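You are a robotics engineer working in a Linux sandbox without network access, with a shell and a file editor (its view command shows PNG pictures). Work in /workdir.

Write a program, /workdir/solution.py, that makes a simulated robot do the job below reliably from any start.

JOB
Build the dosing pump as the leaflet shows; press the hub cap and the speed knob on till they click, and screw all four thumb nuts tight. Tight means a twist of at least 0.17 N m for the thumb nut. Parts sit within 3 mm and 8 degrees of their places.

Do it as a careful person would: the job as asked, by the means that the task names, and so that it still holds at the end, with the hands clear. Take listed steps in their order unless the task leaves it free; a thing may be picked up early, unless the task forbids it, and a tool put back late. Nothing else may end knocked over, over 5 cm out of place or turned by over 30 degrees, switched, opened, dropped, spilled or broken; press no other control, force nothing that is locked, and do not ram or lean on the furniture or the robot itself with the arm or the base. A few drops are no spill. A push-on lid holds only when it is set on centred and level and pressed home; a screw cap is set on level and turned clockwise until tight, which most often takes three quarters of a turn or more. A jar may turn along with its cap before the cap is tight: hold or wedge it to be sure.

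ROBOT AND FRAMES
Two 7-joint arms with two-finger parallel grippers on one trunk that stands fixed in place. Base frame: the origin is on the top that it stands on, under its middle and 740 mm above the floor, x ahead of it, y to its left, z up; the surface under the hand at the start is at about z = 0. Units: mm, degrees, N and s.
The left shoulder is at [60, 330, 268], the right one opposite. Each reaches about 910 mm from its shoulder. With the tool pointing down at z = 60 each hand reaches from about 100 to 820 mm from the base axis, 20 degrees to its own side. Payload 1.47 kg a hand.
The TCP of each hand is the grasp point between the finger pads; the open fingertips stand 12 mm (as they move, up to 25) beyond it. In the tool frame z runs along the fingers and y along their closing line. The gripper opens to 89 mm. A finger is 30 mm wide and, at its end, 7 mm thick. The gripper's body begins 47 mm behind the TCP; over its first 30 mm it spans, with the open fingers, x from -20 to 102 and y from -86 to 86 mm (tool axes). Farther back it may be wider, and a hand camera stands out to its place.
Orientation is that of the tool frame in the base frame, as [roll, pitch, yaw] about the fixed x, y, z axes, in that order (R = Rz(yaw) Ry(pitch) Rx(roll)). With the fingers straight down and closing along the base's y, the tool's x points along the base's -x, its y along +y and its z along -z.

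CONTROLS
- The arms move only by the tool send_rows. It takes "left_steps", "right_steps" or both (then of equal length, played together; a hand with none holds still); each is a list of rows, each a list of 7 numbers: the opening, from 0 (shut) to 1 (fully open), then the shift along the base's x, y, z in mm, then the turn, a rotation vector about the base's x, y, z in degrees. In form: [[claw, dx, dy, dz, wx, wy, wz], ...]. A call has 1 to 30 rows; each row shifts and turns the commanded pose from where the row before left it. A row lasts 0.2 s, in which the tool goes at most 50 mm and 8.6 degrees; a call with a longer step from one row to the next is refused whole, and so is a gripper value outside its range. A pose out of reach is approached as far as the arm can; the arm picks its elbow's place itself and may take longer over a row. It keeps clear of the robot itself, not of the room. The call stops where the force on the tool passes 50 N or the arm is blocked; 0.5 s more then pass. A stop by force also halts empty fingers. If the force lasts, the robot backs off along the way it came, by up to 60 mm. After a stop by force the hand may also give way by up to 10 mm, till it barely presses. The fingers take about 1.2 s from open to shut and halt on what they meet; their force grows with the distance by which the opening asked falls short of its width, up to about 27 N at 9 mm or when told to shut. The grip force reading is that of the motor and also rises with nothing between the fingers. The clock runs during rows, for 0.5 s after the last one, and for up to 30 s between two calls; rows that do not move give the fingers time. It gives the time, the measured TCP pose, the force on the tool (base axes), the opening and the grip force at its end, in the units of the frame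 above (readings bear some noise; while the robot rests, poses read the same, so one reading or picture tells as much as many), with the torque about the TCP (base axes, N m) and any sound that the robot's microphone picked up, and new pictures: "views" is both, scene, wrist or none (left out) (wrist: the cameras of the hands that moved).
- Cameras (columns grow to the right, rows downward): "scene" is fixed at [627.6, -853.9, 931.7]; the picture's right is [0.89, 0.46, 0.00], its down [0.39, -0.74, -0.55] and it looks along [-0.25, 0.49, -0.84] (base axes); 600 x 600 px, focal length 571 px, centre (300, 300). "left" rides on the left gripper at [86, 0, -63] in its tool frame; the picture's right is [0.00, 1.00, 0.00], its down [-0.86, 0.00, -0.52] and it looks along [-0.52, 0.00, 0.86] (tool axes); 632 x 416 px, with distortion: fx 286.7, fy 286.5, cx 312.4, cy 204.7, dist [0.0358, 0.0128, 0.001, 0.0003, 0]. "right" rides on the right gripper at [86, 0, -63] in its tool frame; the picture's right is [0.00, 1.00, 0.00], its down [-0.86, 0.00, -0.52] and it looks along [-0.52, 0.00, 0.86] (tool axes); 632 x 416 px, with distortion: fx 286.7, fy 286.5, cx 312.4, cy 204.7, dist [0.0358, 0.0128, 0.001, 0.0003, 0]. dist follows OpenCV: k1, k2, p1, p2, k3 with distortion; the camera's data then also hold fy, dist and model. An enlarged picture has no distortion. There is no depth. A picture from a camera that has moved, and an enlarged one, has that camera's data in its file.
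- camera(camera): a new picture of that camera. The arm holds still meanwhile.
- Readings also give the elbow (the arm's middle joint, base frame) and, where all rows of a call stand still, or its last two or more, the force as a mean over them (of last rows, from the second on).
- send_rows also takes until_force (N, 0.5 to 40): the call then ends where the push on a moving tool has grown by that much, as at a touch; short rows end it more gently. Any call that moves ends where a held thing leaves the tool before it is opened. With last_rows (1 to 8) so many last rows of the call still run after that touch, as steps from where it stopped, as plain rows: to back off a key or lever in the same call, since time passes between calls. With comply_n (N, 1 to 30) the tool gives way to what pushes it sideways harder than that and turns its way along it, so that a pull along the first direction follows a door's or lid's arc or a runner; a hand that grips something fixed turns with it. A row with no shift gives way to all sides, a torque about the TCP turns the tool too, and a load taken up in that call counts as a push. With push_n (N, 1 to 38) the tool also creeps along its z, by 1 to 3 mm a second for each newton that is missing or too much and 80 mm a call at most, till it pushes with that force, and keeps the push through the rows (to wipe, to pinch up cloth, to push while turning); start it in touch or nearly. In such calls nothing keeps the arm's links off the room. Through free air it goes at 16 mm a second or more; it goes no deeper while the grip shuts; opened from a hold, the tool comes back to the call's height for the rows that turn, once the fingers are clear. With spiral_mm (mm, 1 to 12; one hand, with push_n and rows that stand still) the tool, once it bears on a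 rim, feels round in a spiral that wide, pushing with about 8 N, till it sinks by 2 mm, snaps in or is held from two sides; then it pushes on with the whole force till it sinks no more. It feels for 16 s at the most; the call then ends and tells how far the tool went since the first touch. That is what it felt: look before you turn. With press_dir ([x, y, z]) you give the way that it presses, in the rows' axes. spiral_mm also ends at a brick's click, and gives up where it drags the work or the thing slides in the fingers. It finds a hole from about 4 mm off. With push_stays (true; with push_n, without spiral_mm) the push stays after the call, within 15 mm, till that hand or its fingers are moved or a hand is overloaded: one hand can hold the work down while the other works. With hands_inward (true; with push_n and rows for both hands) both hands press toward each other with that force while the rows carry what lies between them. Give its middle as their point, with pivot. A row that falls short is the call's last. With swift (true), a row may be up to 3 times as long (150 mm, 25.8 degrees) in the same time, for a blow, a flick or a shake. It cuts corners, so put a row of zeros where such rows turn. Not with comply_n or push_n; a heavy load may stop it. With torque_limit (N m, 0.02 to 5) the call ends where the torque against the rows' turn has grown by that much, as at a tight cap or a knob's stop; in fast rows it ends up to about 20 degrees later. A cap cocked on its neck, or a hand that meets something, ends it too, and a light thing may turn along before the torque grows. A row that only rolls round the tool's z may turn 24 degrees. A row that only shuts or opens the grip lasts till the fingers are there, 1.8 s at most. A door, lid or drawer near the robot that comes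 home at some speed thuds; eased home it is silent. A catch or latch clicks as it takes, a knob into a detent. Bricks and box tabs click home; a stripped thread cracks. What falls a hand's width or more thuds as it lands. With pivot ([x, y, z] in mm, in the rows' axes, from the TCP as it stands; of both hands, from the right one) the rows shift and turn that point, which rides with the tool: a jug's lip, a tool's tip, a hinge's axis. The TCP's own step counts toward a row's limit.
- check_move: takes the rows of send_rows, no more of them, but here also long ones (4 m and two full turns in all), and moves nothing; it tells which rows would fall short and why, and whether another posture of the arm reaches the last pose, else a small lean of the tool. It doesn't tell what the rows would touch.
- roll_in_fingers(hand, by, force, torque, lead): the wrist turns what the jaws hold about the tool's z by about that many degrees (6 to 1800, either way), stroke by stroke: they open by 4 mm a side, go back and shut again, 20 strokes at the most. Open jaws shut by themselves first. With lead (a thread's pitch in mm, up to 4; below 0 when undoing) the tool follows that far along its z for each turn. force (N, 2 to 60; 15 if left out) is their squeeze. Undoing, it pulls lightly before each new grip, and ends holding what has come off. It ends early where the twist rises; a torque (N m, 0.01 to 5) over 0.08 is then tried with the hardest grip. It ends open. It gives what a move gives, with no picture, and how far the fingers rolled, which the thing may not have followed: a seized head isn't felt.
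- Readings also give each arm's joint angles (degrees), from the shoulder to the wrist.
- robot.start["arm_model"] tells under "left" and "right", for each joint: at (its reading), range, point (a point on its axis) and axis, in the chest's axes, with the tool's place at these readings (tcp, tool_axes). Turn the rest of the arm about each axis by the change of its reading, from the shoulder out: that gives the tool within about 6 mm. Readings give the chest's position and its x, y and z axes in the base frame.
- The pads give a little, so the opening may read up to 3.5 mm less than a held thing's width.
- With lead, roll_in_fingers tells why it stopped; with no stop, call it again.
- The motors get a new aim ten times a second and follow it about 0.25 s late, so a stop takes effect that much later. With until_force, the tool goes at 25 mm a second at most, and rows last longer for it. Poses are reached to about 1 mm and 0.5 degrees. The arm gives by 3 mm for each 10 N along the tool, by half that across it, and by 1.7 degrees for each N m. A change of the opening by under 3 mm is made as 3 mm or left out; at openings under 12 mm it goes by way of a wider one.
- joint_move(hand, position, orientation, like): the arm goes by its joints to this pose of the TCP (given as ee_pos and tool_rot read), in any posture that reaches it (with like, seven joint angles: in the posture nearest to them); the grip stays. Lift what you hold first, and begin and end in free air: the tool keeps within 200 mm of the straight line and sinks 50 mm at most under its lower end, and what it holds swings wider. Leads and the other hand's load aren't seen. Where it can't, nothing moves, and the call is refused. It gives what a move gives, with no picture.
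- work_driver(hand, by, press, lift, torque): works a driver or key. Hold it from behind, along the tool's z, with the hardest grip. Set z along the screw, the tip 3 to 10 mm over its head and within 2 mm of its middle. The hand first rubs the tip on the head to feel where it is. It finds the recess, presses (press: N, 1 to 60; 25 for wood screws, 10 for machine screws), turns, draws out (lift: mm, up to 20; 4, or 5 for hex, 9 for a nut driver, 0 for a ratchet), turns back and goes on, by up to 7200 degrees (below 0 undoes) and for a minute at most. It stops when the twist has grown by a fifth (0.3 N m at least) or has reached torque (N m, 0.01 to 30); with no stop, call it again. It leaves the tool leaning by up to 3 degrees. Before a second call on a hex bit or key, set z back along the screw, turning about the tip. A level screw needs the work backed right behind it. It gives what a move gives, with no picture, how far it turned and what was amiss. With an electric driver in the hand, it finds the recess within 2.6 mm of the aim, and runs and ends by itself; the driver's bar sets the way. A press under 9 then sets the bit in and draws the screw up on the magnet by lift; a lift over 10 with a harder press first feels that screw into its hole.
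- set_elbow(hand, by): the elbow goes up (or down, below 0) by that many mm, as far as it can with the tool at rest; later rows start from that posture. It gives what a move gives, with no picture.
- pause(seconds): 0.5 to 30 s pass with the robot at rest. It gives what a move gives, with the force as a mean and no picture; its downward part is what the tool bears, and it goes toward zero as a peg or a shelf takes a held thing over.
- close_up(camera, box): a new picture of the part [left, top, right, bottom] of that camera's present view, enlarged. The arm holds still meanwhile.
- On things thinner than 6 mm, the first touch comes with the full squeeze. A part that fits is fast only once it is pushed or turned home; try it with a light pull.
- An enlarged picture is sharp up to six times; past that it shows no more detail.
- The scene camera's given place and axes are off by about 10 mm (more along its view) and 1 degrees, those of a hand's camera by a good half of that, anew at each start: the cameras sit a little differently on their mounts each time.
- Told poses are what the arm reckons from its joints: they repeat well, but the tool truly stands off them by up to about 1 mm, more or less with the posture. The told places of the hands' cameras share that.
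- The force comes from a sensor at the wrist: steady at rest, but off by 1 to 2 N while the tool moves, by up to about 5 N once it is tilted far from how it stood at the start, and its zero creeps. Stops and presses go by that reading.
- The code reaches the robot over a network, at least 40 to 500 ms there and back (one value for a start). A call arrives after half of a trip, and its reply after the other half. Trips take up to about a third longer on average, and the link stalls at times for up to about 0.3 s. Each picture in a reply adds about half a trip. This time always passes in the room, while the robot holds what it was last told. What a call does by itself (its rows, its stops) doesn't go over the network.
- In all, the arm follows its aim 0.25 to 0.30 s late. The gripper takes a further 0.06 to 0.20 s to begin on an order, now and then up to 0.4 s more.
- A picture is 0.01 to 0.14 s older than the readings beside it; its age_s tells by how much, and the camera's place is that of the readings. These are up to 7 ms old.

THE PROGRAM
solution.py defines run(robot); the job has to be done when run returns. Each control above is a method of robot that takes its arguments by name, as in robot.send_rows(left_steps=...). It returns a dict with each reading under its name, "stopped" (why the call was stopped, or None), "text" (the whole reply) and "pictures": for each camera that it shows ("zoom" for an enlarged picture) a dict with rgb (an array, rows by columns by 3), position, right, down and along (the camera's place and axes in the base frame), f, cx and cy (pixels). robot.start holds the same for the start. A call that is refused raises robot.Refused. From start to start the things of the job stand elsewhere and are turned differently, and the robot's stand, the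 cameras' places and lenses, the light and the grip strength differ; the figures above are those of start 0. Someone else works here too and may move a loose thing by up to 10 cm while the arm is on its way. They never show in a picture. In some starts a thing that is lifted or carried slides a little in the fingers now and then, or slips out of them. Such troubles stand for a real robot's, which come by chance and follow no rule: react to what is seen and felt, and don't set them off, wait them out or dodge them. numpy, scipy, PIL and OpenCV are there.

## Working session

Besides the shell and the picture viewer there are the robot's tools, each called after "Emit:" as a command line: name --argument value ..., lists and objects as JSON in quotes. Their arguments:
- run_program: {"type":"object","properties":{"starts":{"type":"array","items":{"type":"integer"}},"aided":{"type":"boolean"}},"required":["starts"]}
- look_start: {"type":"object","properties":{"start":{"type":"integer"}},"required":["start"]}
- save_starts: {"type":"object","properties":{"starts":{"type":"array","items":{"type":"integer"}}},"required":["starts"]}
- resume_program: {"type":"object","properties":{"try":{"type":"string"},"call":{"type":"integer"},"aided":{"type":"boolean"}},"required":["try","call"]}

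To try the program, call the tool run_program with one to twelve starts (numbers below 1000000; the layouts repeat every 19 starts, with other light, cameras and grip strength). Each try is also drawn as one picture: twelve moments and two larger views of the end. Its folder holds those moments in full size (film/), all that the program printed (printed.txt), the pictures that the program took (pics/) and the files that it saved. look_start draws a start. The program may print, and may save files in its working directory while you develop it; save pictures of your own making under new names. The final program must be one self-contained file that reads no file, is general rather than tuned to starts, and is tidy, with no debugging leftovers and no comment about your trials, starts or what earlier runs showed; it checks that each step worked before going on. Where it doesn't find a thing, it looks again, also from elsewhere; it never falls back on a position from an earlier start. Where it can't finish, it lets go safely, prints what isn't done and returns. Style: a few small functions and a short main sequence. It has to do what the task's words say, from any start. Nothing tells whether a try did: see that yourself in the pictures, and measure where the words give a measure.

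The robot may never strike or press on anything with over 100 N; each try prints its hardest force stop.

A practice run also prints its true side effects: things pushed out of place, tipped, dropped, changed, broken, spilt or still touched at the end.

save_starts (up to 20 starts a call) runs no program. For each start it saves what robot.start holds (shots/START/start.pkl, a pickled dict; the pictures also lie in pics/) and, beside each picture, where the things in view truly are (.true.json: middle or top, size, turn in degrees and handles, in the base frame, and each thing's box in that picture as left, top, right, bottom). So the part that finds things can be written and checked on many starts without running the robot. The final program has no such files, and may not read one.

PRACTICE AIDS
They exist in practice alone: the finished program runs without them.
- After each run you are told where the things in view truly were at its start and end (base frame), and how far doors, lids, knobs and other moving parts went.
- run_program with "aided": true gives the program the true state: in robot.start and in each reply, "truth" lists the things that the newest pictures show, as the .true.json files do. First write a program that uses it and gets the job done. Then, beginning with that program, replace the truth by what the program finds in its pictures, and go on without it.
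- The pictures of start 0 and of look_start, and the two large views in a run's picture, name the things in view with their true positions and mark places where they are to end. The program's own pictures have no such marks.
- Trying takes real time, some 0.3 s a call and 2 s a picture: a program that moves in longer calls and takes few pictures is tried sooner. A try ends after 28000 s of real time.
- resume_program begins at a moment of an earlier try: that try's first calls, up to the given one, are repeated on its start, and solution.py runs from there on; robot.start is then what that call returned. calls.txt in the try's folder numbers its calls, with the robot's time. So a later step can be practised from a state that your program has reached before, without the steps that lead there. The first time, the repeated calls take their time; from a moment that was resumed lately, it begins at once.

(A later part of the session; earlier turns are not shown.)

```bash
cd /workdir; cat src/e_hand.py src/f_kinds.py src/g_bench.py
```

```text
# ---------------------------------------------------------------- the hand

GAP = 3  # between an open finger and the part
WRIST = 300  # behind the TCP
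CLOSE = 125  # nearer than this to its own foot, the arm barely lets the hand come
MAST = 100, 205  # the bearing of the mast from the arm's foot, and the radius at which the wrist passes it
STROKE = 110  # how far a leaning hand can turn close to the arm's foot
PLUMB = 479  # at rest at this radius the upper arm stands plumb, and the shoulder can turn freely under it
SHOULDER = 76, 321  # the radius and height of the place near the shoulder to which the wrist cannot fold


def tool_pose(position, yaw, tilt=0):
    """The fingers point down with the camera behind the yaw's direction; a tilt swings them to its side."""
    return frame(position, yaw * Z) @ frame(turn=(tilt + 180) * Y)


def backed(pose, distance):
    return pose @ at(z=-distance)


def raised(pose, distance):
    return nudged(pose, distance * Z)


def from_foot(pose):
    return norm((pose[:3, 3] - BASE)[:2])


def wrist(pose):
    """Where the wrist is, seen from the arm's foot, and how far it is rolled; 180 is the middle of its range."""
    place = backed(pose, WRIST)[:3, 3] - BASE
    bearing = wrap(heading(place) - 45) + 45  # counted so that no swing leads round behind the foot, off the table
    return norm(place[:2]), bearing, (heading(pose[:, 1]) - 90 - bearing) % 360


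def steep(pose):
    """Whether the fingers are nearer to level than to upright."""
    return pose[2, 2] > -.7


def strain(pose):
    """How awkward a pose is for the arm. A steep tool must point sideways, or the wrist would hang under it."""
    radius, _, roll = wrist(pose)
    fold = np.hypot(radius - SHOULDER[0], backed(pose, WRIST)[2, 3] - SHOULDER[1])
    if min(radius, fold) < 100 or steep(pose) and (radius < 300 or abs(roll - 180) < 70):
        return np.inf
    cramped = max(0, 139 - fold, (190 - radius) / 2) / 7 + max(0, CLOSE - from_foot(pose)) / 3
    return (abs(roll - 180) / 130) ** 6 + cramped + max(0, radius - 700) / 7


def at_rest(pose, radius=420):
    """An upright pose high over the table, on the side of this pose's wrist but away from the trunk."""
    bearing = np.clip(wrist(pose)[1], -45, 50)
    return tool_pose(BASE + polar(radius, bearing, 340), bearing + 180)


def hand_boxes(width):
    """The room that the hand takes as it comes in and opens from this width: ranges of x, of |y| and of z."""
    tip, inner, outer = max(finger_reach(width), finger_reach(width + 2 * GAP)), width / 2, width / 2 + GAP
    finger = [(15, 7.5, 0), (8.5, 14, 8), (14, 20, 37), (14, 33, 49), (7, 50, 58)]
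    body = [(-20, 20, 0, 52, -220, -47), (0, 102, 0, 24, -220, -47), (-42, 42, 0, 55, -220, -77),
            (-58, 0, 0, 24, -220, -81), (-64, 0, 0, 24, -220, -96), (-58, 58, 0, 58, -380, -210)]
    return [(-half, half, inner, outer + thick, -220, tip - back) for half, thick, back in finger] + body


def clearance(points, pose, boxes, ahead=0):
    """The least sideways gap between the points and the hand as it goes that far ahead along its z."""
    corners = [(x, side * y, z) for *xs, _, y, _, z in boxes for x in xs for side in (-1, 1)]
    if apply(pose, corners)[:, 2].min() < 0:
        return -1
    x, y, z = apply(inv(pose), points).T
    near = (abs(x) < 130) & (abs(y) < 120)
    x, y, z = x[near], abs(y[near]), z[near]
    return min(np.max([x0 - x, x - x1, y0 - y, y - y1], axis=0)[(z > z0) & (z < z1 + ahead)].min(initial=25)
               for x0, x1, y0, y1, z0, z1 in boxes)


def swing(start, goal, height, ramp=.25, spacing=22):
    """Poses from start to goal in which the wrist goes round the arm's foot, and the tool by way of a height."""
    first, last = np.array(wrist(start)), np.array(wrist(goal))
    _, sweep, roll = last - first
    tipping = turn_between(start, nudged(goal, turn=-(sweep + roll) * Z))
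    haste = 2.5 if steep(start) else 1
    turning = abs(sweep + roll) + norm(tipping) * haste
    steps = max(norm((goal - start)[:3, 3]) + 2 * abs(sweep), 5 * turning) / spacing
    stages = np.array([(0, start[2, 3]), (ramp, height), (1 - ramp, height), (1, goal[2, 3])])
    radii, path = [(0, first[0]), (1, last[0])], []
    if (first[1] - MAST[0]) * (last[1] - MAST[0]) < 0:
        radii[1:1] = sorted((np.clip((MAST[0] + side - first[1]) / sweep, .1, .9), MAST[1]) for side in (-15, 15))
    for a, b in zip(stages, stages[1:]):
        count = int(np.ceil(norm((b - a) * (steps, 1 / spacing))))
        for share, z in np.linspace(a, b, count + 1)[1:]:
            tipped = nudged(start, turn=tipping * min(share * haste, 1))
            pose = nudged(tipped, turn=(sweep + roll) * share * Z)
            place = BASE + polar(np.interp(share, *zip(*radii)), first[1] + sweep * share)
            pose[:3, 3] = (place + WRIST * pose[:3, 2]) * (1, 1, 0) + z * Z
            path.append(pose)
    return path[:-1] + [goal]


class Hand:
    """The right hand and its camera. Its pose is as measured; rows go on from its aim."""

    def __init__(self, robot):
        self.robot, self.claw, self.mount, self.aim, self.heard = robot, 1., np.eye(4), np.eye(4), ''
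        self.read(robot.start)
        self.aim, self.idle, self.lens = self.pose, self.force, robot.start['pictures']['right']
        self.camera = inv(self.pose) @ told_pose(self.lens)

    def read(self, reply):
        """Takes in a reply. A small miss of the aim is mostly the arm's jitter; a large one means it has moved."""
        self.pose = frame(reply['right_ee_pos'])
        self.pose[:3, :3] = Rotation.from_euler('xyz', reply['right_tool_rot'], degrees=True).as_matrix()
        self.width, self.force, self.joints = (reply[f'right_{name}'] for name in ('width', 'ft_force', 'joint angles'))
        self.twist = reply['right_wrist_torque'][2]
        self.heard += str(reply.get('heard') or '')
        miss = move_between(self.aim, self.pose)
        self.aim = nudged(self.aim, *np.split(miss * np.where(abs(miss) > 1.2, 1, .25), 2))
        return reply['stopped']

    def call(self, control, **arguments):
        try:
            return getattr(self.robot, control)(**arguments)
        except self.robot.Refused as refusal:
            raise Trouble(f'the robot refused a move: {refusal}') from refusal

    def rows(self, path, step, turn):
        rows = []
        for start, end in zip([self.aim] + path, path):
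            move = move_between(start, end)
            count = int(max(norm(move[:3]) / step, norm(move[3:]) / turn)) + 1
            rows += [[self.claw, *(move / count).tolist()]] * count
        return rows

    def send(self, rows, **options):
        """Plays the rows; gives the reason if they were stopped."""
        for first in range(0, len(rows), 30):
            for row in rows[first:first + 30]:
                self.aim = nudged(self.aim, row[1:4], row[4:])
            stopped = self.read(self.call('send_rows', right_steps=rows[first:first + 30], **options))
            if stopped and 'left the tool' in stopped:
                raise Trouble('the part has slipped out of the fingers')
            if stopped:
                return stopped
        return None

    def stay(self, count, **options):
        return self.send([[self.claw] + [0.] * 6] * count, **options)

    def follow(self, path, step=48):
        stopped = self.send(self.rows(path, step, 8.4))
        if not stopped and 1.5 < abs(move_between(self.pose, path[-1])).max() < 12:
            stopped = self.send(self.rows(path[-1:], step, 8.4))
        if stopped or abs(move_between(self.pose, path[-1])).max() > 5:
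            raise Trouble(f'the arm {stopped or "fell short"}')
        self.idle = self.force

    def lift(self, distance):
        """Goes straight up, or back along the fingers if they reach in toward the arm's foot."""
        back = backed if self.aim[2, 0] < -.1 and from_foot(self.aim) < 300 else raised
        self.follow([back(self.aim, distance / 4), back(self.aim, distance)], 20)

    def feel(self, goal, step, force):
        """Goes straight to the goal, or until it meets something, and eases off; gives the distance left."""
        stopped = self.send(self.rows([goal], step, 1.5), until_force=force)
        left = norm(self.pose[:3, 3] - goal[:3, 3])
        if not stopped and left > 1.5 and norm(self.force) > 3:
            self.aim = goal
            self.send(self.rows([self.pose], 10, 1.5))
        return left

    def sink(self, z, step, force):
        """Feels straight down to a height; gives the height that is left."""
        self.feel(raised(self.aim, z - self.aim[2, 3]), step, force)
        return self.pose[2, 3] - z

    def ease_in(self, z, force):
        """Presses down toward a height and gives way to where a chamfer pushes it; tells whether it got there."""
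        for _ in range(4):
            if self.pose[2, 3] > z:
                self.stay(4, push_n=force)
            if self.pose[2, 3] > z:
                aside = np.subtract(self.force, self.idle) * (1, 1, 0)
                self.send([[self.claw, *(aside * .6 / max(norm(aside), 1)).tolist(), 0., 0., 0.]])
        return self.pose[2, 3] <= z

    def grip(self, width):
        self.claw = float(np.clip(width / 88.8, 0, 1))
        self.stay(2)

    def roll(self, turns, torque):
        """Screws down what is between the fingers and leaves them open; tells whether it has come tight."""
        left = turns * 360
        while left > 30:
            reply = self.call('roll_in_fingers', hand='right', by=min(left, 1800), force=20, torque=torque, lead=PITCH)
            self.read(reply)
            self.aim, self.claw, left = self.pose, self.width / 88.8, left - reply['fingers rolled']
            if 'rose to the torque' in reply['text'] or reply['fingers rolled'] < 20:
                return 'rose to the torque' in reply['text']
        return False

    def wind(self, width, lowest, torque):
        """Does the same in leaning strokes, for where the wrist has no room to roll upright."""
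        place, snug = self.pose[:3, 3], False
        for stroke in range(32):
            tcp = np.append(place[:2], max(place[2] - stroke * PITCH * STROKE / 360, lowest) + 2)
            start = tool_pose(tcp, heading(place - BASE) + 180 + STROKE / 2, -10)
            self.grip(width + 8)
            self.follow([start])
            self.grip(0 if snug else width - 6)
            for turned in np.arange(1, STROKE / 2, 1.5) if snug else ():
                self.send(self.rows([nudged(start, turn=-turned * Z)], 10, 8))
                if self.twist > torque:
                    self.grip(width + 8)
                    return True
            snug = not snug and self.send(self.rows([nudged(start, turn=-STROKE * Z)], 10, 8), torque_limit=torque / 2)
        self.grip(width + 8)
        return False

    def glide(self, path, step=48):
        """Follows a swing in stages and raises the elbow after each; tells whether the arm ends in a plain posture."""
        path = path[::-2][::-1]
        while path:
            near = sum(abs(wrist(pose)[1] - wrist(path[0])[1]) < 80 for pose in path)
            count = 2 if abs(self.joints[2]) > 40 else near
            self.follow(path[:count], step)
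            path = path[count:]
            if abs(self.joints[2]) > 25:
                with suppress(Trouble):
                    self.read(self.call('set_elbow', hand='right', by=200))
        return abs(self.joints[2]) < 80 and not (steep(self.pose) and self.joints[5] < 10)

    def unwind(self):
        """Goes up and takes a plain posture, in which the wrist can roll far either way."""
        plumb, rest = at_rest(self.pose, PLUMB), at_rest(self.pose, PLUMB - 19)
        with suppress(Trouble):
            self.lift(max(300 - self.pose[2, 3], 0))
        with suppress(Trouble):
            if self.pose[2, 3] > 180:
                self.glide(swing(self.aim, plumb, plumb[2, 3]))
        with suppress(Trouble):
            angles = Rotation.from_matrix(rest[:3, :3]).as_euler('xyz', degrees=True)
            self.read(self.call('joint_move', hand='right', position=rest[:3, 3].tolist(), orientation=angles.tolist(),
                                like=[float(wrist(rest)[1]), -4, 0, 103, 0, 81, 0]))
        self.aim = self.pose

    def reaches(self, path, onward):
        rows = self.rows([*path[::-1 - len(path) // 25][::-1], *onward], 2000, 170)
        return 'short' not in self.call('check_move', right_steps=rows)['text']

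    def foresee(self, pose, screens=()):
        """The view that the camera would have from this pose of the tool."""
        return View(self.lens, pose @ self.camera @ self.mount, screens)

    def look(self, point=None, radius=None, screens=()):
        """A new picture, enlarged around a point if one is given."""
        if point is None:
            picture = self.call('camera', camera='right')['pictures']['right']
        else:
            whole = self.foresee(self.pose)
            half = np.clip(radius / whole.pixel(point), 36, 200)
            middle = np.clip(whole.project(point), half, whole.size - half)
            area = [int(value) for value in (*(middle - half), *(middle + half))]
            picture = self.call('close_up', camera='right', box=area)['pictures']['zoom']
        return View(picture, told_pose(picture) @ self.mount, [(fingers(round(self.width)), self.pose), *screens])


def park_left_arm(robot):
    place, rows = np.array(robot.start['left_ee_pos'], float), []
    for goal in (np.array([*place[:2], max(place[2], 400)]), np.array([230, 170, 560])):
        count = int(norm(goal - place) / 45) + 1
        rows += [[1., *((goal - place) / count).tolist(), 0., 0., 0.]] * count
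        place = goal
    robot.send_rows(left_steps=rows)


# ---------------------------------------------------------------- the kinds of parts and how they are gripped

ROUND, THIRDS = range(0, 360, 15), range(0, 360, 120)


@dataclass
class Grip:
    pose: np.ndarray  # of the tool, in the part's frame
    width: float
    cost: float = 0
    tipping: float = 0  # how far the hand tilts on before it sets the part down again
    hold: np.ndarray = None  # the part's pose in the tool's frame, if the fingers turn it as they close


def grips(width, tips, yaws=(0,), offsets=((0, 0),), cost=0):
    """Grips from above with the fingertips at these heights; those listed first are preferred."""
    return [Grip(at(yaw=yaw) @ tool_pose((x, y, tip + finger_reach(width)), 0), width, cost + .4 * i + .3 * j)
            for i, tip in enumerate(tips) for j, (x, y) in enumerate(offsets) for yaw in yaws]


@dataclass(eq=False)
class Kind:
    name: str
    shape: Shape
    grips: list
    turns: tuple = ROUND  # the turns about its axis that leave it looking the same
    paint: tuple = ()  # its range of hues; None for black
    count: int = 1
    two_way: bool = False  # either end may be up
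    face: float = 0  # on a large part, the height of the face by which it is found
    stand: float = 0  # the height of its foot where it is laid out
    tray_places: tuple = ()

    @property
    def round(self):
        return self.turns in (ROUND, THIRDS)

    def attitudes(self):
        """The ways in which it can rest on a table."""
        period = 360 // len(self.turns)
        yaws = [0] if self.turns is ROUND else range(0, period, 6)
        tips = [0] if self.two_way or self.face else [0, 180]
        poses = [at(yaw=yaw) @ frame(turn=tip * X) for tip in tips for yaw in yaws]
        if np.ptp(self.shape.corners[:, 2]) > 10 and not self.face:
            sides = [90 * X] if self.turns is ROUND else [-90 * X, 90 * Y, -90 * Y]
            poses += [at(yaw=yaw) @ frame(turn=side) for side in sides for yaw in range(0, 180 if self.two_way else 360, 10)]
        return poses


@dataclass(eq=False)
class Thing:
    shape: Shape
    pose: np.ndarray
    kind: Kind = None

    @property
    def middle(self):
        return apply(self.pose, self.shape.middle)


BESIDE = ((0, 0), (5, 0), (-5, 0))
DISC_YAWS = range(0, 120, 15)
FITTING_GRIPS = [Grip(tool_pose((0, -10, tip + finger_reach(17.6)), yaw), 17.6, cost)
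                 for tip, cost in ((9, 0), (15, .5)) for yaw in (90, 270)]
WALL_GRIPS = [Grip(at(yaw=yaw) @ tool_pose((0, 40, 44 + finger_reach(20)), turn), 20)
              for yaw in (0, 90, 270) for turn in (0, 180)]
YELLOW = (30, 75)

THRUST_WASHER = Kind('thrust washer', WASHER, grips(30, (-.8, .5)), two_way=True, stand=20, tray_places=[(70, 55)])
DRIVE_DISC = Kind('drive disc', DRIVE, grips(58, (0, 1.5), DISC_YAWS), THIRDS, None, stand=20, tray_places=[(-75, 55)])
ROLLER_PIN = Kind('roller pin', PIN, grips(8, (20,), offsets=BESIDE), count=3, two_way=True, stand=4, tray_places=TRAY_HOLES)
YELLOW_ROLLER = Kind('roller', ROLLER, grips(18, (6, 13.5), offsets=BESIDE), paint=YELLOW, count=3, two_way=True)
KEEPER_DISC = Kind('keeper disc', KEEPER, grips(58, (1.2,), DISC_YAWS), THIRDS, (8, 34), stand=20, tray_places=[(0, 55)])
HUB_CAP = Kind('hub cap', CAP, grips(22, (4,), offsets=BESIDE), paint=(85, 170))
TRACK_HOUSING = Kind('track housing', HOUSING, WALL_GRIPS, (0,), face=56)
INLET = Kind('inlet fitting', FITTING, FITTING_GRIPS, (0,), (185, 235))
OUTLET = Kind('outlet fitting', FITTING, FITTING_GRIPS, (0,), (-20, 12))
PUMP_COVER = Kind('cover', COVER, grips(22, (7,), range(0, 90, 15)), (0, 90, 180, 270), face=5, stand=20)
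THUMB_NUT = Kind('thumb nut', NUT, grips(25, (5,), offsets=BESIDE), paint=YELLOW, count=4)
SPEED_KNOB = Kind('speed knob', KNOB, grips(28, (4, 9), offsets=BESIDE), paint=None)
KINDS = [TRACK_HOUSING, PUMP_COVER, KEEPER_DISC, DRIVE_DISC, THRUST_WASHER, ROLLER_PIN,
         HUB_CAP, THUMB_NUT, YELLOW_ROLLER, INLET, OUTLET, SPEED_KNOB]


# ---------------------------------------------------------------- the bench: what stands where, and moving among it

class Bench:
    """The things on the table as far as they are known, and the hand that works among them."""

    def __init__(self, robot):
        self.hand = Hand(robot)
        self.room = [Thing(TRUNK, at()), Thing(ARM_FOOT, frame(BASE)), Thing(WALL, TABLE)]
        self.boards, self.loose = [], []
        self.pump = {}  # the motor, under None, and the part of each finished step
        self.held, self.hold = None, None  # the thing in the fingers and its pose in the tool's frame
        self.rest = None  # the attitude in which the held thing can be set down
        self.last_seen = None  # where the thing last handled should be
        self.misses = []  # poses of the tool at which a grip came to nothing
        self.views, self.balance, self.level = [], np.ones(3), 0

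    def lacks(self, kind):
        return sum(thing.kind is kind for thing in self.loose + list(self.pump.values())) < kind.count

    def seat(self, step):
        return self.pump[step.on].pose @ step.seat

    def shift_pump(self, pose):
        change = pose @ inv(self.pump[None].pose)
        for thing in self.pump.values():
            thing.pose = change @ thing.pose

    def screens(self, *without):
        things = self.room + self.boards + self.loose + list(self.pump.values())
        return [(thing.shape, thing.pose) for thing in things if thing not in without]

    def obstacles(self, *without):
        return np.vstack([apply(pose, skin) for shape, pose in self.screens(*without) for skin in shape.skins])

    def ground(self, point):
        """The level of the table, a board or the pump under a point."""
        points = self.obstacles(*self.room, *self.loose)
        return points[norm((points - point)[:, :2], axis=1) < 7, 2].max(initial=self.level)

    def look(self, shape, pose, margin, *without):
        """An enlarged view of a shape that is expected at this pose."""
        screens = self.screens(*without)
        if self.held and self.held not in without:
            screens.append((self.held.shape, self.hand.pose @ self.hold))
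        return self.hand.look(apply(pose, shape.middle), shape.radius + margin, screens)

    def sight(self, pose, point, *without):
        """How much of the space round a point the camera would see from this pose of the tool."""
        return self.hand.foresee(pose, self.screens(*without)).shows(point + circle(9)).mean()

    def route(self, goal, *onward):
        """The lowest free path to the goal, if the arm can follow it and go on to further poses; or None."""
        start, points, boxes = self.hand.aim, self.obstacles(), hand_boxes(self.hand.width)
        if self.held:
            corners = apply(self.hold, self.held.shape.corners)
            boxes.append((corners[:, 0].min(), corners[:, 0].max(), 0, abs(corners[:, 1]).max(), -220, corners[:, 2].max()))
        least = min(12, *(clearance(points, pose, boxes, 15) - 1 for pose in (start, goal)))
        low, high = sorted((start[2, 3], goal[2, 3]))
        heights = np.arange(max(low if self.held else high, 70 + max(part[-1] for part in boxes)), max(high, 380) + 1, 35)
        paths = (swing(start, goal, height, ramp) for height in heights for ramp in ((.25, .5) if height < high else (.25, 0)))
        free = (path for path in paths if all(clearance(points, pose, boxes, 15) > least for pose in path))
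        return next((path for path in itertools.islice(free, 3) if self.hand.reaches(path, onward)), None)

    def go(self, path):
        """Follows a route; tells whether the arm ends in a sound posture."""
        if not path:
            raise OutOfReach('there is no free way')
        return self.hand.glide(path, 25 if self.held else 48)

    def travel(self, goals):
        """Goes to the first of the goals to which there is a way. The tool tips steeply only from a plain posture."""
        path = next(filter(None, map(self.route, goals)), None)
        if path and steep(path[-1]) and not steep(self.hand.aim):
            self.travel([at_rest(path[-1])])
        elif self.go(path):
            return
        self.hand.unwind()
        if not self.go(self.route(path[-1])):
            raise Trouble('the arm has got into an awkward posture')

    def face(self, point, distance, roll=180, tilt=0):
        """Brings the camera to bear on a point, with a roll and a tilt as near to these as give a free view."""
        outward, points, boxes = heading(point - BASE), self.obstacles(), hand_boxes(self.hand.width)
        options = []
        for r, t, extra in itertools.product(range(30, 331, 30), (-20, 0, 20, 40), (0, 60, 120)):
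            pose = backed(tool_pose(point, outward + r, t), distance + extra)
            options.append((abs(r - roll) / 60 + abs(t - tilt) / 20 + extra / 40 + strain(pose), pose))
        free = (option for option in cheapest(options) if clearance(points, option[1], boxes, 20) > 15)
        judged = [(cost - 5 * self.sight(pose, point), pose) for cost, pose in itertools.islice(free, 40)]
        self.travel(pose for _, pose in cheapest(judged)[:12])
```

```bash
cd /workdir; cat src/a_geometry.py src/b_vision.py src/c_models.py
```

```text
"""Builds the dosing pump with the right arm, guided by the camera on its hand.

Each part is a small geometric model that is fitted to the edges in the pictures: where it lies,
how it sits in the fingers, and whether it has reached its seat. Units are mm, degrees and N.
"""
import itertools
from contextlib import suppress
from dataclasses import dataclass
from functools import lru_cache

import cv2
import numpy as np
from numpy.linalg import det, inv, norm
from scipy.optimize import least_squares
from scipy.spatial import ConvexHull
from scipy.spatial.transform import Rotation


class Trouble(Exception):
    """A step did not work."""


class Lost(Trouble):
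    """A part is nowhere to be seen."""


class OutOfReach(Trouble):
    """The hand has no free way to where it should go."""


# ---------------------------------------------------------------- poses (4 x 4 matrices)

X, Y, Z = np.eye(3)


def frame(position=(0, 0, 0), turn=(0, 0, 0)):
    pose = np.eye(4)
    pose[:3, :3] = Rotation.from_rotvec(np.array(turn, float), degrees=True).as_matrix()
    pose[:3, 3] = position
    return pose


def at(x=0, y=0, z=0, yaw=0):
    return frame((x, y, z), yaw * Z)


def apply(pose, points):
    return np.asarray(points, float) @ pose[:3, :3].T + pose[:3, 3]


def nudged(pose, shift=(0, 0, 0), turn=(0, 0, 0)):
    """The pose shifted, and turned about its own origin, along the base's axes."""
    return frame(pose[:3, 3] + shift, turn) @ frame(-pose[:3, 3]) @ pose


def turn_between(start, end):
    return Rotation.from_matrix(end[:3, :3] @ start[:3, :3].T).as_rotvec(degrees=True)


def move_between(start, end):
    return np.r_[(end - start)[:3, 3], turn_between(start, end)]


def heading(vector):
    return np.degrees(np.arctan2(vector[1], vector[0]))


def polar(radius, angle, z=0):
    return np.array([radius * np.cos(np.radians(angle)), radius * np.sin(np.radians(angle)), z])


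def wrap(angle, period=360):
    return (angle + period / 2) % period - period / 2


def lean(pose):
    return np.degrees(np.arccos(np.clip(pose[2, 2], -1, 1)))


def unit(vectors):
    return vectors / (norm(vectors, axis=-1, keepdims=True) + 1e-12)


def cheapest(options):
    """Options that begin with their cost, in order and without the hopeless ones."""
    return sorted((option for option in options if option[0] < 40), key=lambda option: option[0])


# ---------------------------------------------------------------- shapes

def circle(radius, z=0, x=0, y=0):
    count = 24 if radius < 6 else 40
    return np.array([polar(radius, angle, z) + (x, y, 0) for angle in np.arange(count) * 360 / count])


def lathe(*profile, x=0, y=0):
    return np.vstack([circle(radius, z, x, y) for radius, z in profile])


def rectangle(xs, ys, z):
    return np.array([(xs[i], ys[j], z) for i, j in ((0, 0), (1, 0), (1, 1), (0, 1))], float)


def box(xs, ys, zs):
    return np.vstack([rectangle(xs, ys, z) for z in zs])


def rounded_square(half, radius, z):
    return np.array([polar((half - radius) * 2 ** .5, corner, z) + polar(radius, corner + step)
                     for corner in (45, 135, 225, 315) for step in (-45, -27, -9, 9, 27, 45)])


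def triangle(side, tip, z):
    """A triangle with cut corners, from the distances of its sides and tips; one tip is at +x."""
    half = (2 * side - tip) / 3 ** .5
    return np.vstack([apply(at(yaw=yaw), [(tip, -half, z), (tip, half, z)]) for yaw in (0, 120, 240)])


def ball(points):
    middle = (points.min(0) + points.max(0)) / 2
    return middle, norm(points - middle, axis=1).max()


def surface_points(hull, spacing):
    """Points spread over a convex hull."""
    points = []
    for corners in hull.points[hull.simplices]:
        count = int(np.ceil(norm(corners - np.roll(corners, 1, 0), axis=1).max() / spacing))
        shares = [(i, j, count - i - j) for i in range(count + 1) for j in range(count + 1 - i)]
        points.append(np.array(shares) @ corners / count)
    points = np.vstack([hull.points] + points)
    return points[np.unique((points / spacing * 1.5).round(), axis=0, return_index=True)[1]]


class Shape:
    """Convex solids, and closed rims that lie on their top or bottom faces."""

    def __init__(self, solids, top_rims=(), bottom_rims=(), spacing=1.0):
        self.corners = np.vstack(solids)
        self.middle, self.radius = ball(self.corners)
        self.balls = [ball(solid) for solid in solids]
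        self.planes, self.skins, edges = [], [], []
        for solid in solids:
            hull = ConvexHull(solid)
            self.planes.append(np.unique(hull.equations.round(5), axis=0))
            self.skins.append(surface_points(hull, max(4, 2 * spacing)))
            normals = hull.equations[:, :3]
            for face, (corners, neighbours) in enumerate(zip(hull.simplices, hull.neighbors)):
                for k, other in enumerate(neighbours):
                    bend = normals[face] @ normals[other]
                    if face < other and bend < .9999:
                        ends = solid[np.delete(corners, k)]
                        edges.append((*ends, normals[face], normals[other], bend < .9))
        for rims, normal in ((top_rims, Z), (bottom_rims, -Z)):
            edges += [(a, b, normal, normal, True) for rim in rims for a, b in zip(rim, np.roll(rim, 1, 0))]
        pieces = []
        for a, b, *faces in edges:
            count = int(np.ceil(norm(b - a) / spacing))
            pieces += [(a + (b - a) * (k + .5) / count, (b - a) / count, *faces) for k in range(count)]
        self.points, self.spans, self.left, self.right, self.sharp = map(np.array, zip(*pieces))

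    def hides(self, pose, points, eye):
        """Tells for each point whether the shape stands between it and the eye."""
        points, eye = apply(inv(pose), points), apply(inv(pose), eye)
        hidden, rays = np.zeros(len(points), bool), unit(points - eye)
        for planes, (middle, radius) in zip(self.planes, self.balls):
            near = norm(np.cross(middle - eye, rays), axis=1) < radius
            start = points[near] @ planes[:, :3].T + planes[:, 3] + .25
            rate = planes[:, :3] @ eye + planes[:, 3] + .25 - start + 1e-9
            crossing = -start / rate
            hidden[near] |= np.where(rate < 0, crossing, 0).max(1) < np.where(rate > 0, crossing, 1).min(1)
        return hidden

    def outline(self, pose, view):
        """The edge pieces that the view shows: their points, directions and lengths."""
        sight = apply(inv(pose), view.eye) - self.points
        left, right = (self.left * sight).sum(1) > 0, (self.right * sight).sum(1) > 0
        drawn = (left != right) | (self.sharp & left)
        points, spans = apply(pose, self.points[drawn]), self.spans[drawn] @ pose[:3, :3].T
        keep = view.shows(points)
        if len(self.planes) > 1:
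            keep &= ~self.hides(pose, points, view.eye)
        points, spans = points[keep], spans[keep]
        return points, unit(spans), norm(np.cross(spans, unit(points - view.eye)), axis=1)

    def foot(self, pose):
        return apply(pose, self.corners)[:, 2].min()

    def rested(self, attitude, place):
        """The pose with this attitude in which the shape's middle stands over the place, its foot on it."""
        pose = nudged(attitude, place - apply(attitude, self.middle))
        return nudged(pose, (place[2] - self.foot(pose)) * Z)


# ---------------------------------------------------------------- seeing

def told_pose(picture):
    pose = frame(picture['position'])
    axes = np.column_stack([picture['right'], picture['down'], picture['along']])
    pose[:3, :3] = Rotation.from_matrix(axes).as_matrix()
    return pose


class View:
    """A picture from a camera at a pose. Screens are the (shape, pose) pairs that hide things in it."""

    def __init__(self, picture, pose, screens=()):
        self.picture, self.pose, self.screens, self.blurred = picture, pose, list(screens), {}
        self.eye = pose[:3, 3]
        self.size = np.array(picture['rgb'].shape[1::-1])
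        self.focal, self.centre = picture['f'], np.array([picture['cx'], picture['cy']])

    def remounted(self, mount):
        return View(self.picture, told_pose(self.picture) @ mount, self.screens)

    def stretch(self, flat):
        k1, k2 = self.picture.get('dist', (0, 0))[:2]
        square = np.minimum((flat ** 2).sum(-1, keepdims=True), 3)
        return 1 + k1 * square + k2 * square ** 2

    def project(self, points):
        local = apply(inv(self.pose), points)
        flat = local[..., :2] / np.maximum(local[..., 2:], 1e-3)
        return flat * self.stretch(flat) * self.focal + self.centre

    def rays(self, pixels):
        flat = bent = (np.asarray(pixels, float) - self.centre) / self.focal
        for _ in range(6):
            flat = bent / self.stretch(flat)
        return unit(flat @ self.pose[:3, :2].T + self.pose[:3, 2])

    def drop(self, rays, z):
        """Where rays from the eye meet the level z."""
        return self.eye + rays * (z - self.eye[2]) / np.minimum(rays[..., 2:], -1e-3)

    def pixel(self, point):
        """The size of a pixel at that point."""
        return max((point - self.eye) @ self.pose[:3, 2], 1) / self.focal

    def inside(self, points):
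        pixels = self.project(points)
        return ((pixels > 3) & (pixels < self.size - 3)).all(-1)

    def shows(self, points):
        seen = self.inside(points)
        for shape, pose in self.screens:
            seen[seen] = ~shape.hides(pose, points[seen], self.eye)
        return seen

    def uncovered(self, things, margin):
        """A mask of the picture without what these (shape, pose) pairs cover, grown by a margin in pixels."""
        mask = np.ones(self.size[::-1], np.uint8)
        for shape, pose in things:
            for skin in shape.skins:
                points = apply(pose, skin)
                local = apply(inv(self.pose), points)
                points = points[norm(local[:, :2], axis=1) < 4 * local[:, 2]]
                if len(points) > 2:
                    cv2.fillConvexPoly(mask, cv2.convexHull(self.project(points).astype(np.int32)), 0)
        return cv2.erode(mask, np.ones((2 * margin + 1,) * 2, np.uint8), borderValue=0)

    def free(self, grid, known=()):
        """1 at those points of a grid that are in the picture and apart from the screens and the known things."""
        mask = self.uncovered([*self.screens, *known], 3)
        return cv2.remap(mask, self.project(grid).astype(np.float32), None, cv2.INTER_NEAREST)

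    def sample(self, grid, step):
        """The colours at a two-dimensional grid of points, smoothed to suit their spacing."""
        blur = round(max(.7, .6 * step / self.pixel(grid.reshape(-1, 3).mean(0))) * 3) / 3
        if blur not in self.blurred:
            self.blurred[blur] = cv2.GaussianBlur(self.picture['rgb'].astype(np.float32), (0, 0), blur)
        pixels = (self.project(grid) - .5).astype(np.float32)
        return cv2.remap(self.blurred[blur], pixels, None, cv2.INTER_LINEAR, borderMode=cv2.BORDER_REPLICATE)


def level_grid(centre, half, step):
    """Points on the level of the centre; x runs along the rows, y down the columns."""
    count = int(half / step)
    y, x = np.mgrid[-count:count + 1, -count:count + 1] * step
    return np.dstack([x, y, 0 * x]) + centre


def edge_field(colours):
    """For each pixel the edge's doubled direction, with a length that levels off at 1."""
    dx, dy = (cv2.Sobel(colours, cv2.CV_32F, *order, scale=1 / 8) for order in ((1, 0), (0, 1)))
    size = np.sqrt((dx * dx + dy * dy).sum(2, keepdims=True))
    return np.dstack([(dy * dy - dx * dx).sum(2), -2 * (dx * dy).sum(2)]) / (size * (size + 8) + 1e-6)


def correlate(edges, cells, directions, lengths, count):
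    """Slides an outline, given in cells from its middle, over an edge field; gives the best score and shift."""
    angles = 2 * np.arctan2(directions[:, 1], directions[:, 0])
    cells = np.clip(cells.round().astype(int) + count, 0, 2 * count)
    template = np.zeros((2 * count + 1, 2 * count + 1, 2), np.float32)
    np.add.at(template, (cells[:, 1], cells[:, 0]), np.c_[np.cos(angles), np.sin(angles)] * lengths[:, None])
    scores = cv2.matchTemplate(edges, template, cv2.TM_CCORR) / np.sqrt(lengths.sum() + 1)
    _, score, _, cell = cv2.minMaxLoc(scores)
    return score, np.append(np.array(cell) - len(scores) // 2, 0)


def search(shape, guesses, view, reach):
    """Slides each guessed pose sideways over the picture; gives the slid poses, the best match first."""
    centre = apply(guesses[0], shape.middle)
    step = max(view.pixel(centre), (min(shape.radius, 30) + reach) / 130)
    half = 1.4 * shape.radius
    edges = edge_field(view.sample(level_grid(centre, half + reach, step), step))
    matches = []
    for guess in guesses:
        points, directions, lengths = shape.outline(guess, view)
        flat, ahead = (view.drop(p - view.eye, centre[2]) - centre for p in (points, points + directions))
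        score, shift = correlate(edges, flat[:, :2] / step, ahead - flat, lengths, int(half / step))
        matches.append((score, nudged(guess, shift * step)))
    return [pose for _, pose in sorted(matches, key=lambda match: -match[0])]


def edges_across(view, points, normals, reach):
    """The offsets and strengths of the picture's edges along a short line through each point."""
    step = max(view.pixel(points.mean(0)), reach / 10)
    count = int(np.ceil(reach / step)) + 3
    offsets = np.arange(-count, count + 1) * step
    colours = view.sample(points[:, None] + offsets[:, None] * normals[:, None], step)
    slope = norm(colours[:, 2:] - colours[:, :-2], axis=2) / 2
    before, here, after = slope[:, :-2], slope[:, 1:-1], slope[:, 2:]
    peak = (here >= before) & (here > after)
    fine = np.where(peak, (after - before) / (2 * (2 * here - before - after) + 1e-6), 0)
    return offsets[2:-2] + fine * step, peak * here ** 2 / (here ** 2 + 16), step


@dataclass
class Fit:
    pose: np.ndarray
    share: float = 0  # how much of the expected outline was found
    spread: float = 0  # the same, with all directions in the picture counting alike
    length: float = 0  # how long that outline is

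    @property
    def merit(self):
        return self.spread * self.length ** .25


def refine(shape, pose, views, leeway, reach=1.5):
    """Fits the pose to the edges. Leeway holds the likely shifts and turns as rows of six numbers."""
    leeway = np.diag(leeway) if np.ndim(leeway) == 1 else np.array(leeway)
    total = np.zeros(len(leeway))
    for span in (reach, reach / 2, .5, .3):
        middle, pieces = apply(pose, shape.middle), []
        for view in views:
            points, directions, lengths = shape.outline(pose, view)
            if len(points) > 5:
                normals = unit(np.cross(directions, points - view.eye))
                rates = np.c_[normals, np.radians(np.cross(points - middle, normals))] @ leeway.T
                edges = edges_across(view, points, normals, 2 * span)
                pieces.append((rates, unit(normals @ view.pose[:3, :2]), lengths, *edges))
        if not pieces:
            return Fit(pose)
        change = np.zeros(len(leeway))
        for _ in range(6):
            matrix, pull, found, expected = np.eye(len(leeway)), -total, 0, 0
            for rates, across, lengths, offsets, strengths, step in pieces:
                width = max(span / 2, .7 * step)
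                near = strengths * np.exp(-.5 * ((offsets - (rates @ change)[:, None]) / width) ** 2)
                aim = (near * offsets).sum(1) / (near.sum(1) + 1e-9)
                weights = near.max(1) * lengths
                found, expected = found + across.T * weights @ across, expected + across.T * lengths @ across
                matrix = matrix + rates.T * weights @ rates / width ** 2 / 8
                pull = pull + rates.T @ (aim * weights) / width ** 2 / 8
            change = np.linalg.solve(matrix, pull)
        total += change
        move = change @ leeway
        pose = frame(middle + move[:3], move[3:]) @ frame(-middle) @ pose
    spread = np.sqrt(abs(det(found)) / det(expected + 2 * np.eye(2)))
    return Fit(pose, found.trace() / expected.trace(), spread, expected.trace())


def locate(shape, guesses, view, reach, leeway, tries=6):
    """The best fit that any of the guessed poses leads to; shaken once, lest it cling to a shadow's edge."""
    fits = [refine(shape, pose, [view], leeway) for pose in search(shape, guesses, view, reach)[:tries]]
    best = max(fits, key=lambda fit: fit.merit)
    fits += [refine(shape, nudged(best.pose, polar(2.2, angle)), [view], leeway) for angle in range(0, 360, 60)]
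    return max(fits, key=lambda fit: fit.merit)

# ---------------------------------------------------------------- the pump; a part's origin is at its foot

DECK, SHAFT_TOP, STUD_TOP, DIAL_TOP = 62, 112, 138, 76  # heights on the motor, whose origin is under the shaft
DIAL_X, SLOT_X, BOARD = 94, 17.85, 12
PITCH, TIGHT = 1, .24  # of a thumb nut: mm a turn, and N m with a margin over the 0.17 asked for
STUDS = [(40, 40), (-40, 40), (-40, -40), (40, -40)]
TRAY_HOLES = [(-75, -15), (-25, -15), (25, -15)]
PIN_PLACES = [tuple(polar(21, angle)[:2]) for angle in (90, 210, 330)]


def stud(x=0, y=0):
    return lathe((3, 120), (3, STUD_TOP - 1), (2, STUD_TOP), x=x, y=y)


def disc(height, bore, through):
    top, foot = ([triangle(4.6, 7.05, z)] + [circle(bore, z, x, y) for x, y in PIN_PLACES] for z in (height, 0))
    return Shape([lathe((28.9, 0), (28.9, height))], top, foot if through else foot[:1])


def plate(height):
    return np.vstack([rounded_square(49.9, 6, z) for z in (0, height)])


def stud_holes(z):
    return [circle(3.65, z, x, y) for x, y in STUDS]


def slot_rim(x):
    half = [(4.85, -50), (4.85, -46.1), (7.85, -46.1), (7.85, -39.6), (4.85, -39.6), (4.85, -31)]
    return np.array([(x + dx, y, 56) for dx, y in half + [(-dx, y) for dx, y in half[::-1]]])


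def barb(*profile):
    return apply(frame((0, 0, 12.2), 90 * X), lathe(*profile))


TICKS = [apply(at(DIAL_X, 0, DECK, angle), rectangle((17.85, 22.15), (-.5, .5), 0)) for angle in range(-30, 211, 30)]
MARKS = [rectangle((x - 8.1, x + 8.1), (-58.6, -51.4), DECK) for x in (-18, 18)]
DIAL_SHAFT = lathe((3, DECK), (3, DIAL_TOP - 1), (2, DIAL_TOP), x=DIAL_X)
DRIVE_SHAFT = np.vstack([triangle(4, 6.7, DECK), triangle(4, 6.7, SHAFT_TOP - .4), triangle(3.65, 6.5, SHAFT_TOP)])
MOTOR = Shape([box((-63.5, 123.5), (-61, 61), (0, DECK)), DRIVE_SHAFT, DIAL_SHAFT]
              + [lathe((3, DECK), (3, STUD_TOP), x=x, y=y) for x, y in STUDS], TICKS + MARKS, spacing=2)
LANDMARKS = Shape([stud(x, y) for x, y in STUDS] + [DIAL_SHAFT], TICKS + MARKS)
DIAL = Shape([DIAL_SHAFT], TICKS)
SHAFT = Shape([DRIVE_SHAFT])
WASHER = Shape([lathe((14.45, 0), (15.05, .6), (15.05, 3.4), (14.45, 4))], [circle(7.75, 4)], [circle(7.75, 0)])
DRIVE, KEEPER = disc(9, 4.45, False), disc(7, 4.75, True)
PIN = Shape([lathe((2.8, 0), (4, 1.2), (4, 34.8), (2.8, 36))])
ROLLER = Shape([lathe((8.4, 0), (9, .6), (9, 19.4), (8.4, 20))], [circle(5, 20)], [circle(5, 0)])
CAP = Shape([lathe((10.5, 0), (11, .5), (11, 12), (10, 13))], [], [circle(7.3, 0)])
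HOUSING = Shape([plate(56)], [circle(33.5, 56), slot_rim(-SLOT_X), slot_rim(SLOT_X)] + stud_holes(56),
                [circle(33.5, 0)] + stud_holes(0), spacing=2)
FITTING = Shape([box((-8.8, 8.8), (-5.6, 5.6), (.3, 28.9)), box((-4, 4), (5.6, 11.7), (0, 29)),
                 box((-6.8, 6.8), (11.7, 16.4), (.3, 28.9)), barb((3.3, 5.6), (3.3, 10.8)),
                 barb((4.3, 10.8), (3.3, 15.7)), barb((4.3, 15.7), (2.9, 21.8))])
COVER = Shape([plate(5), lathe((11, 5), (11, 18.8), (9.7, 20))], stud_holes(5), spacing=2)
NUT = Shape([lathe((11.9, 4.8), (12.5, 5.5), (12.5, 15.25), (11.9, 16)), lathe((7.25, 0), (7.75, .5), (7.75, 4.8))],
            [circle(4, 16)], [circle(4, 0)])
KNOB = Shape([lathe((14, 0), (14, 16.5), (12.5, 18))], [], [circle(3.6, 0)])
TRAY = Shape([box((-115, 115), (-105, 105), (0, BOARD))], spacing=4)
STANDS = Shape([box((x - half, x + half), (37, 73), (BOARD, 20)) for x, half in ((-75, 18), (0, 18), (70, 5))]
               + [lathe((5, BOARD - 1), (5, BOARD), x=x, y=y) for x, y in TRAY_HOLES], spacing=2)
MAT = Shape([box((-90, 90), (-120, 120), (0, BOARD))], spacing=4)
LEAFLET = Shape([np.vstack([rectangle((-212, 212), (0, 160), 0), rectangle((-212, 212), (150, 160), 260)])], spacing=8)


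# ---------------------------------------------------------------- the robot and its room

BASE = np.array([60., -330., 0.])  # the right arm's foot
TABLE = at(yaw=-45)  # x runs along the table's front edge, y toward the wall
TRUNK = Shape([lathe((52, 0), (52, 95)), box((-120, 73), (-30, 30), (90, 112)), lathe((20, 100), (14, 700))], spacing=6)
ARM_FOOT = Shape([lathe((65, 0), (65, 12)), lathe((48, 12), (48, 170)), box((-100, 0), (-30, 30), (0, 80))], spacing=6)
WALL = Shape([box((0, 1100), (520, 540), (0, 700))], spacing=20)


def on_table(points):
    along, back, _ = np.moveaxis(apply(inv(TABLE), points), -1, 0)
    return (abs(along - 545) < 565) & (abs(back - 65) < 365) & (norm((points - BASE)[..., :2], axis=-1) < 860)


def finger_reach(width):
    """How far the fingertips stand beyond the TCP at this opening."""
    return np.sqrt(55 ** 2 - (width / 2 - 9) ** 2) - 29.9


@lru_cache
def fingers(width):
    """The fingers and their links in the tool's frame, a little oversize."""
    tip, inner = finger_reach(width) + 1.5, width / 2 - .7
    one = [np.vstack([rectangle((-17, 17), (inner, inner + thick), tip - back) for back, thick in ((0, 9), (46, 20))]),
           np.vstack([rectangle((-20, 20), (inner, inner + thick), tip - back) for back, thick in ((38, 40), (90, 60))])]
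    return Shape(one + [solid * (1, -1, 1) for solid in one], spacing=8)
```

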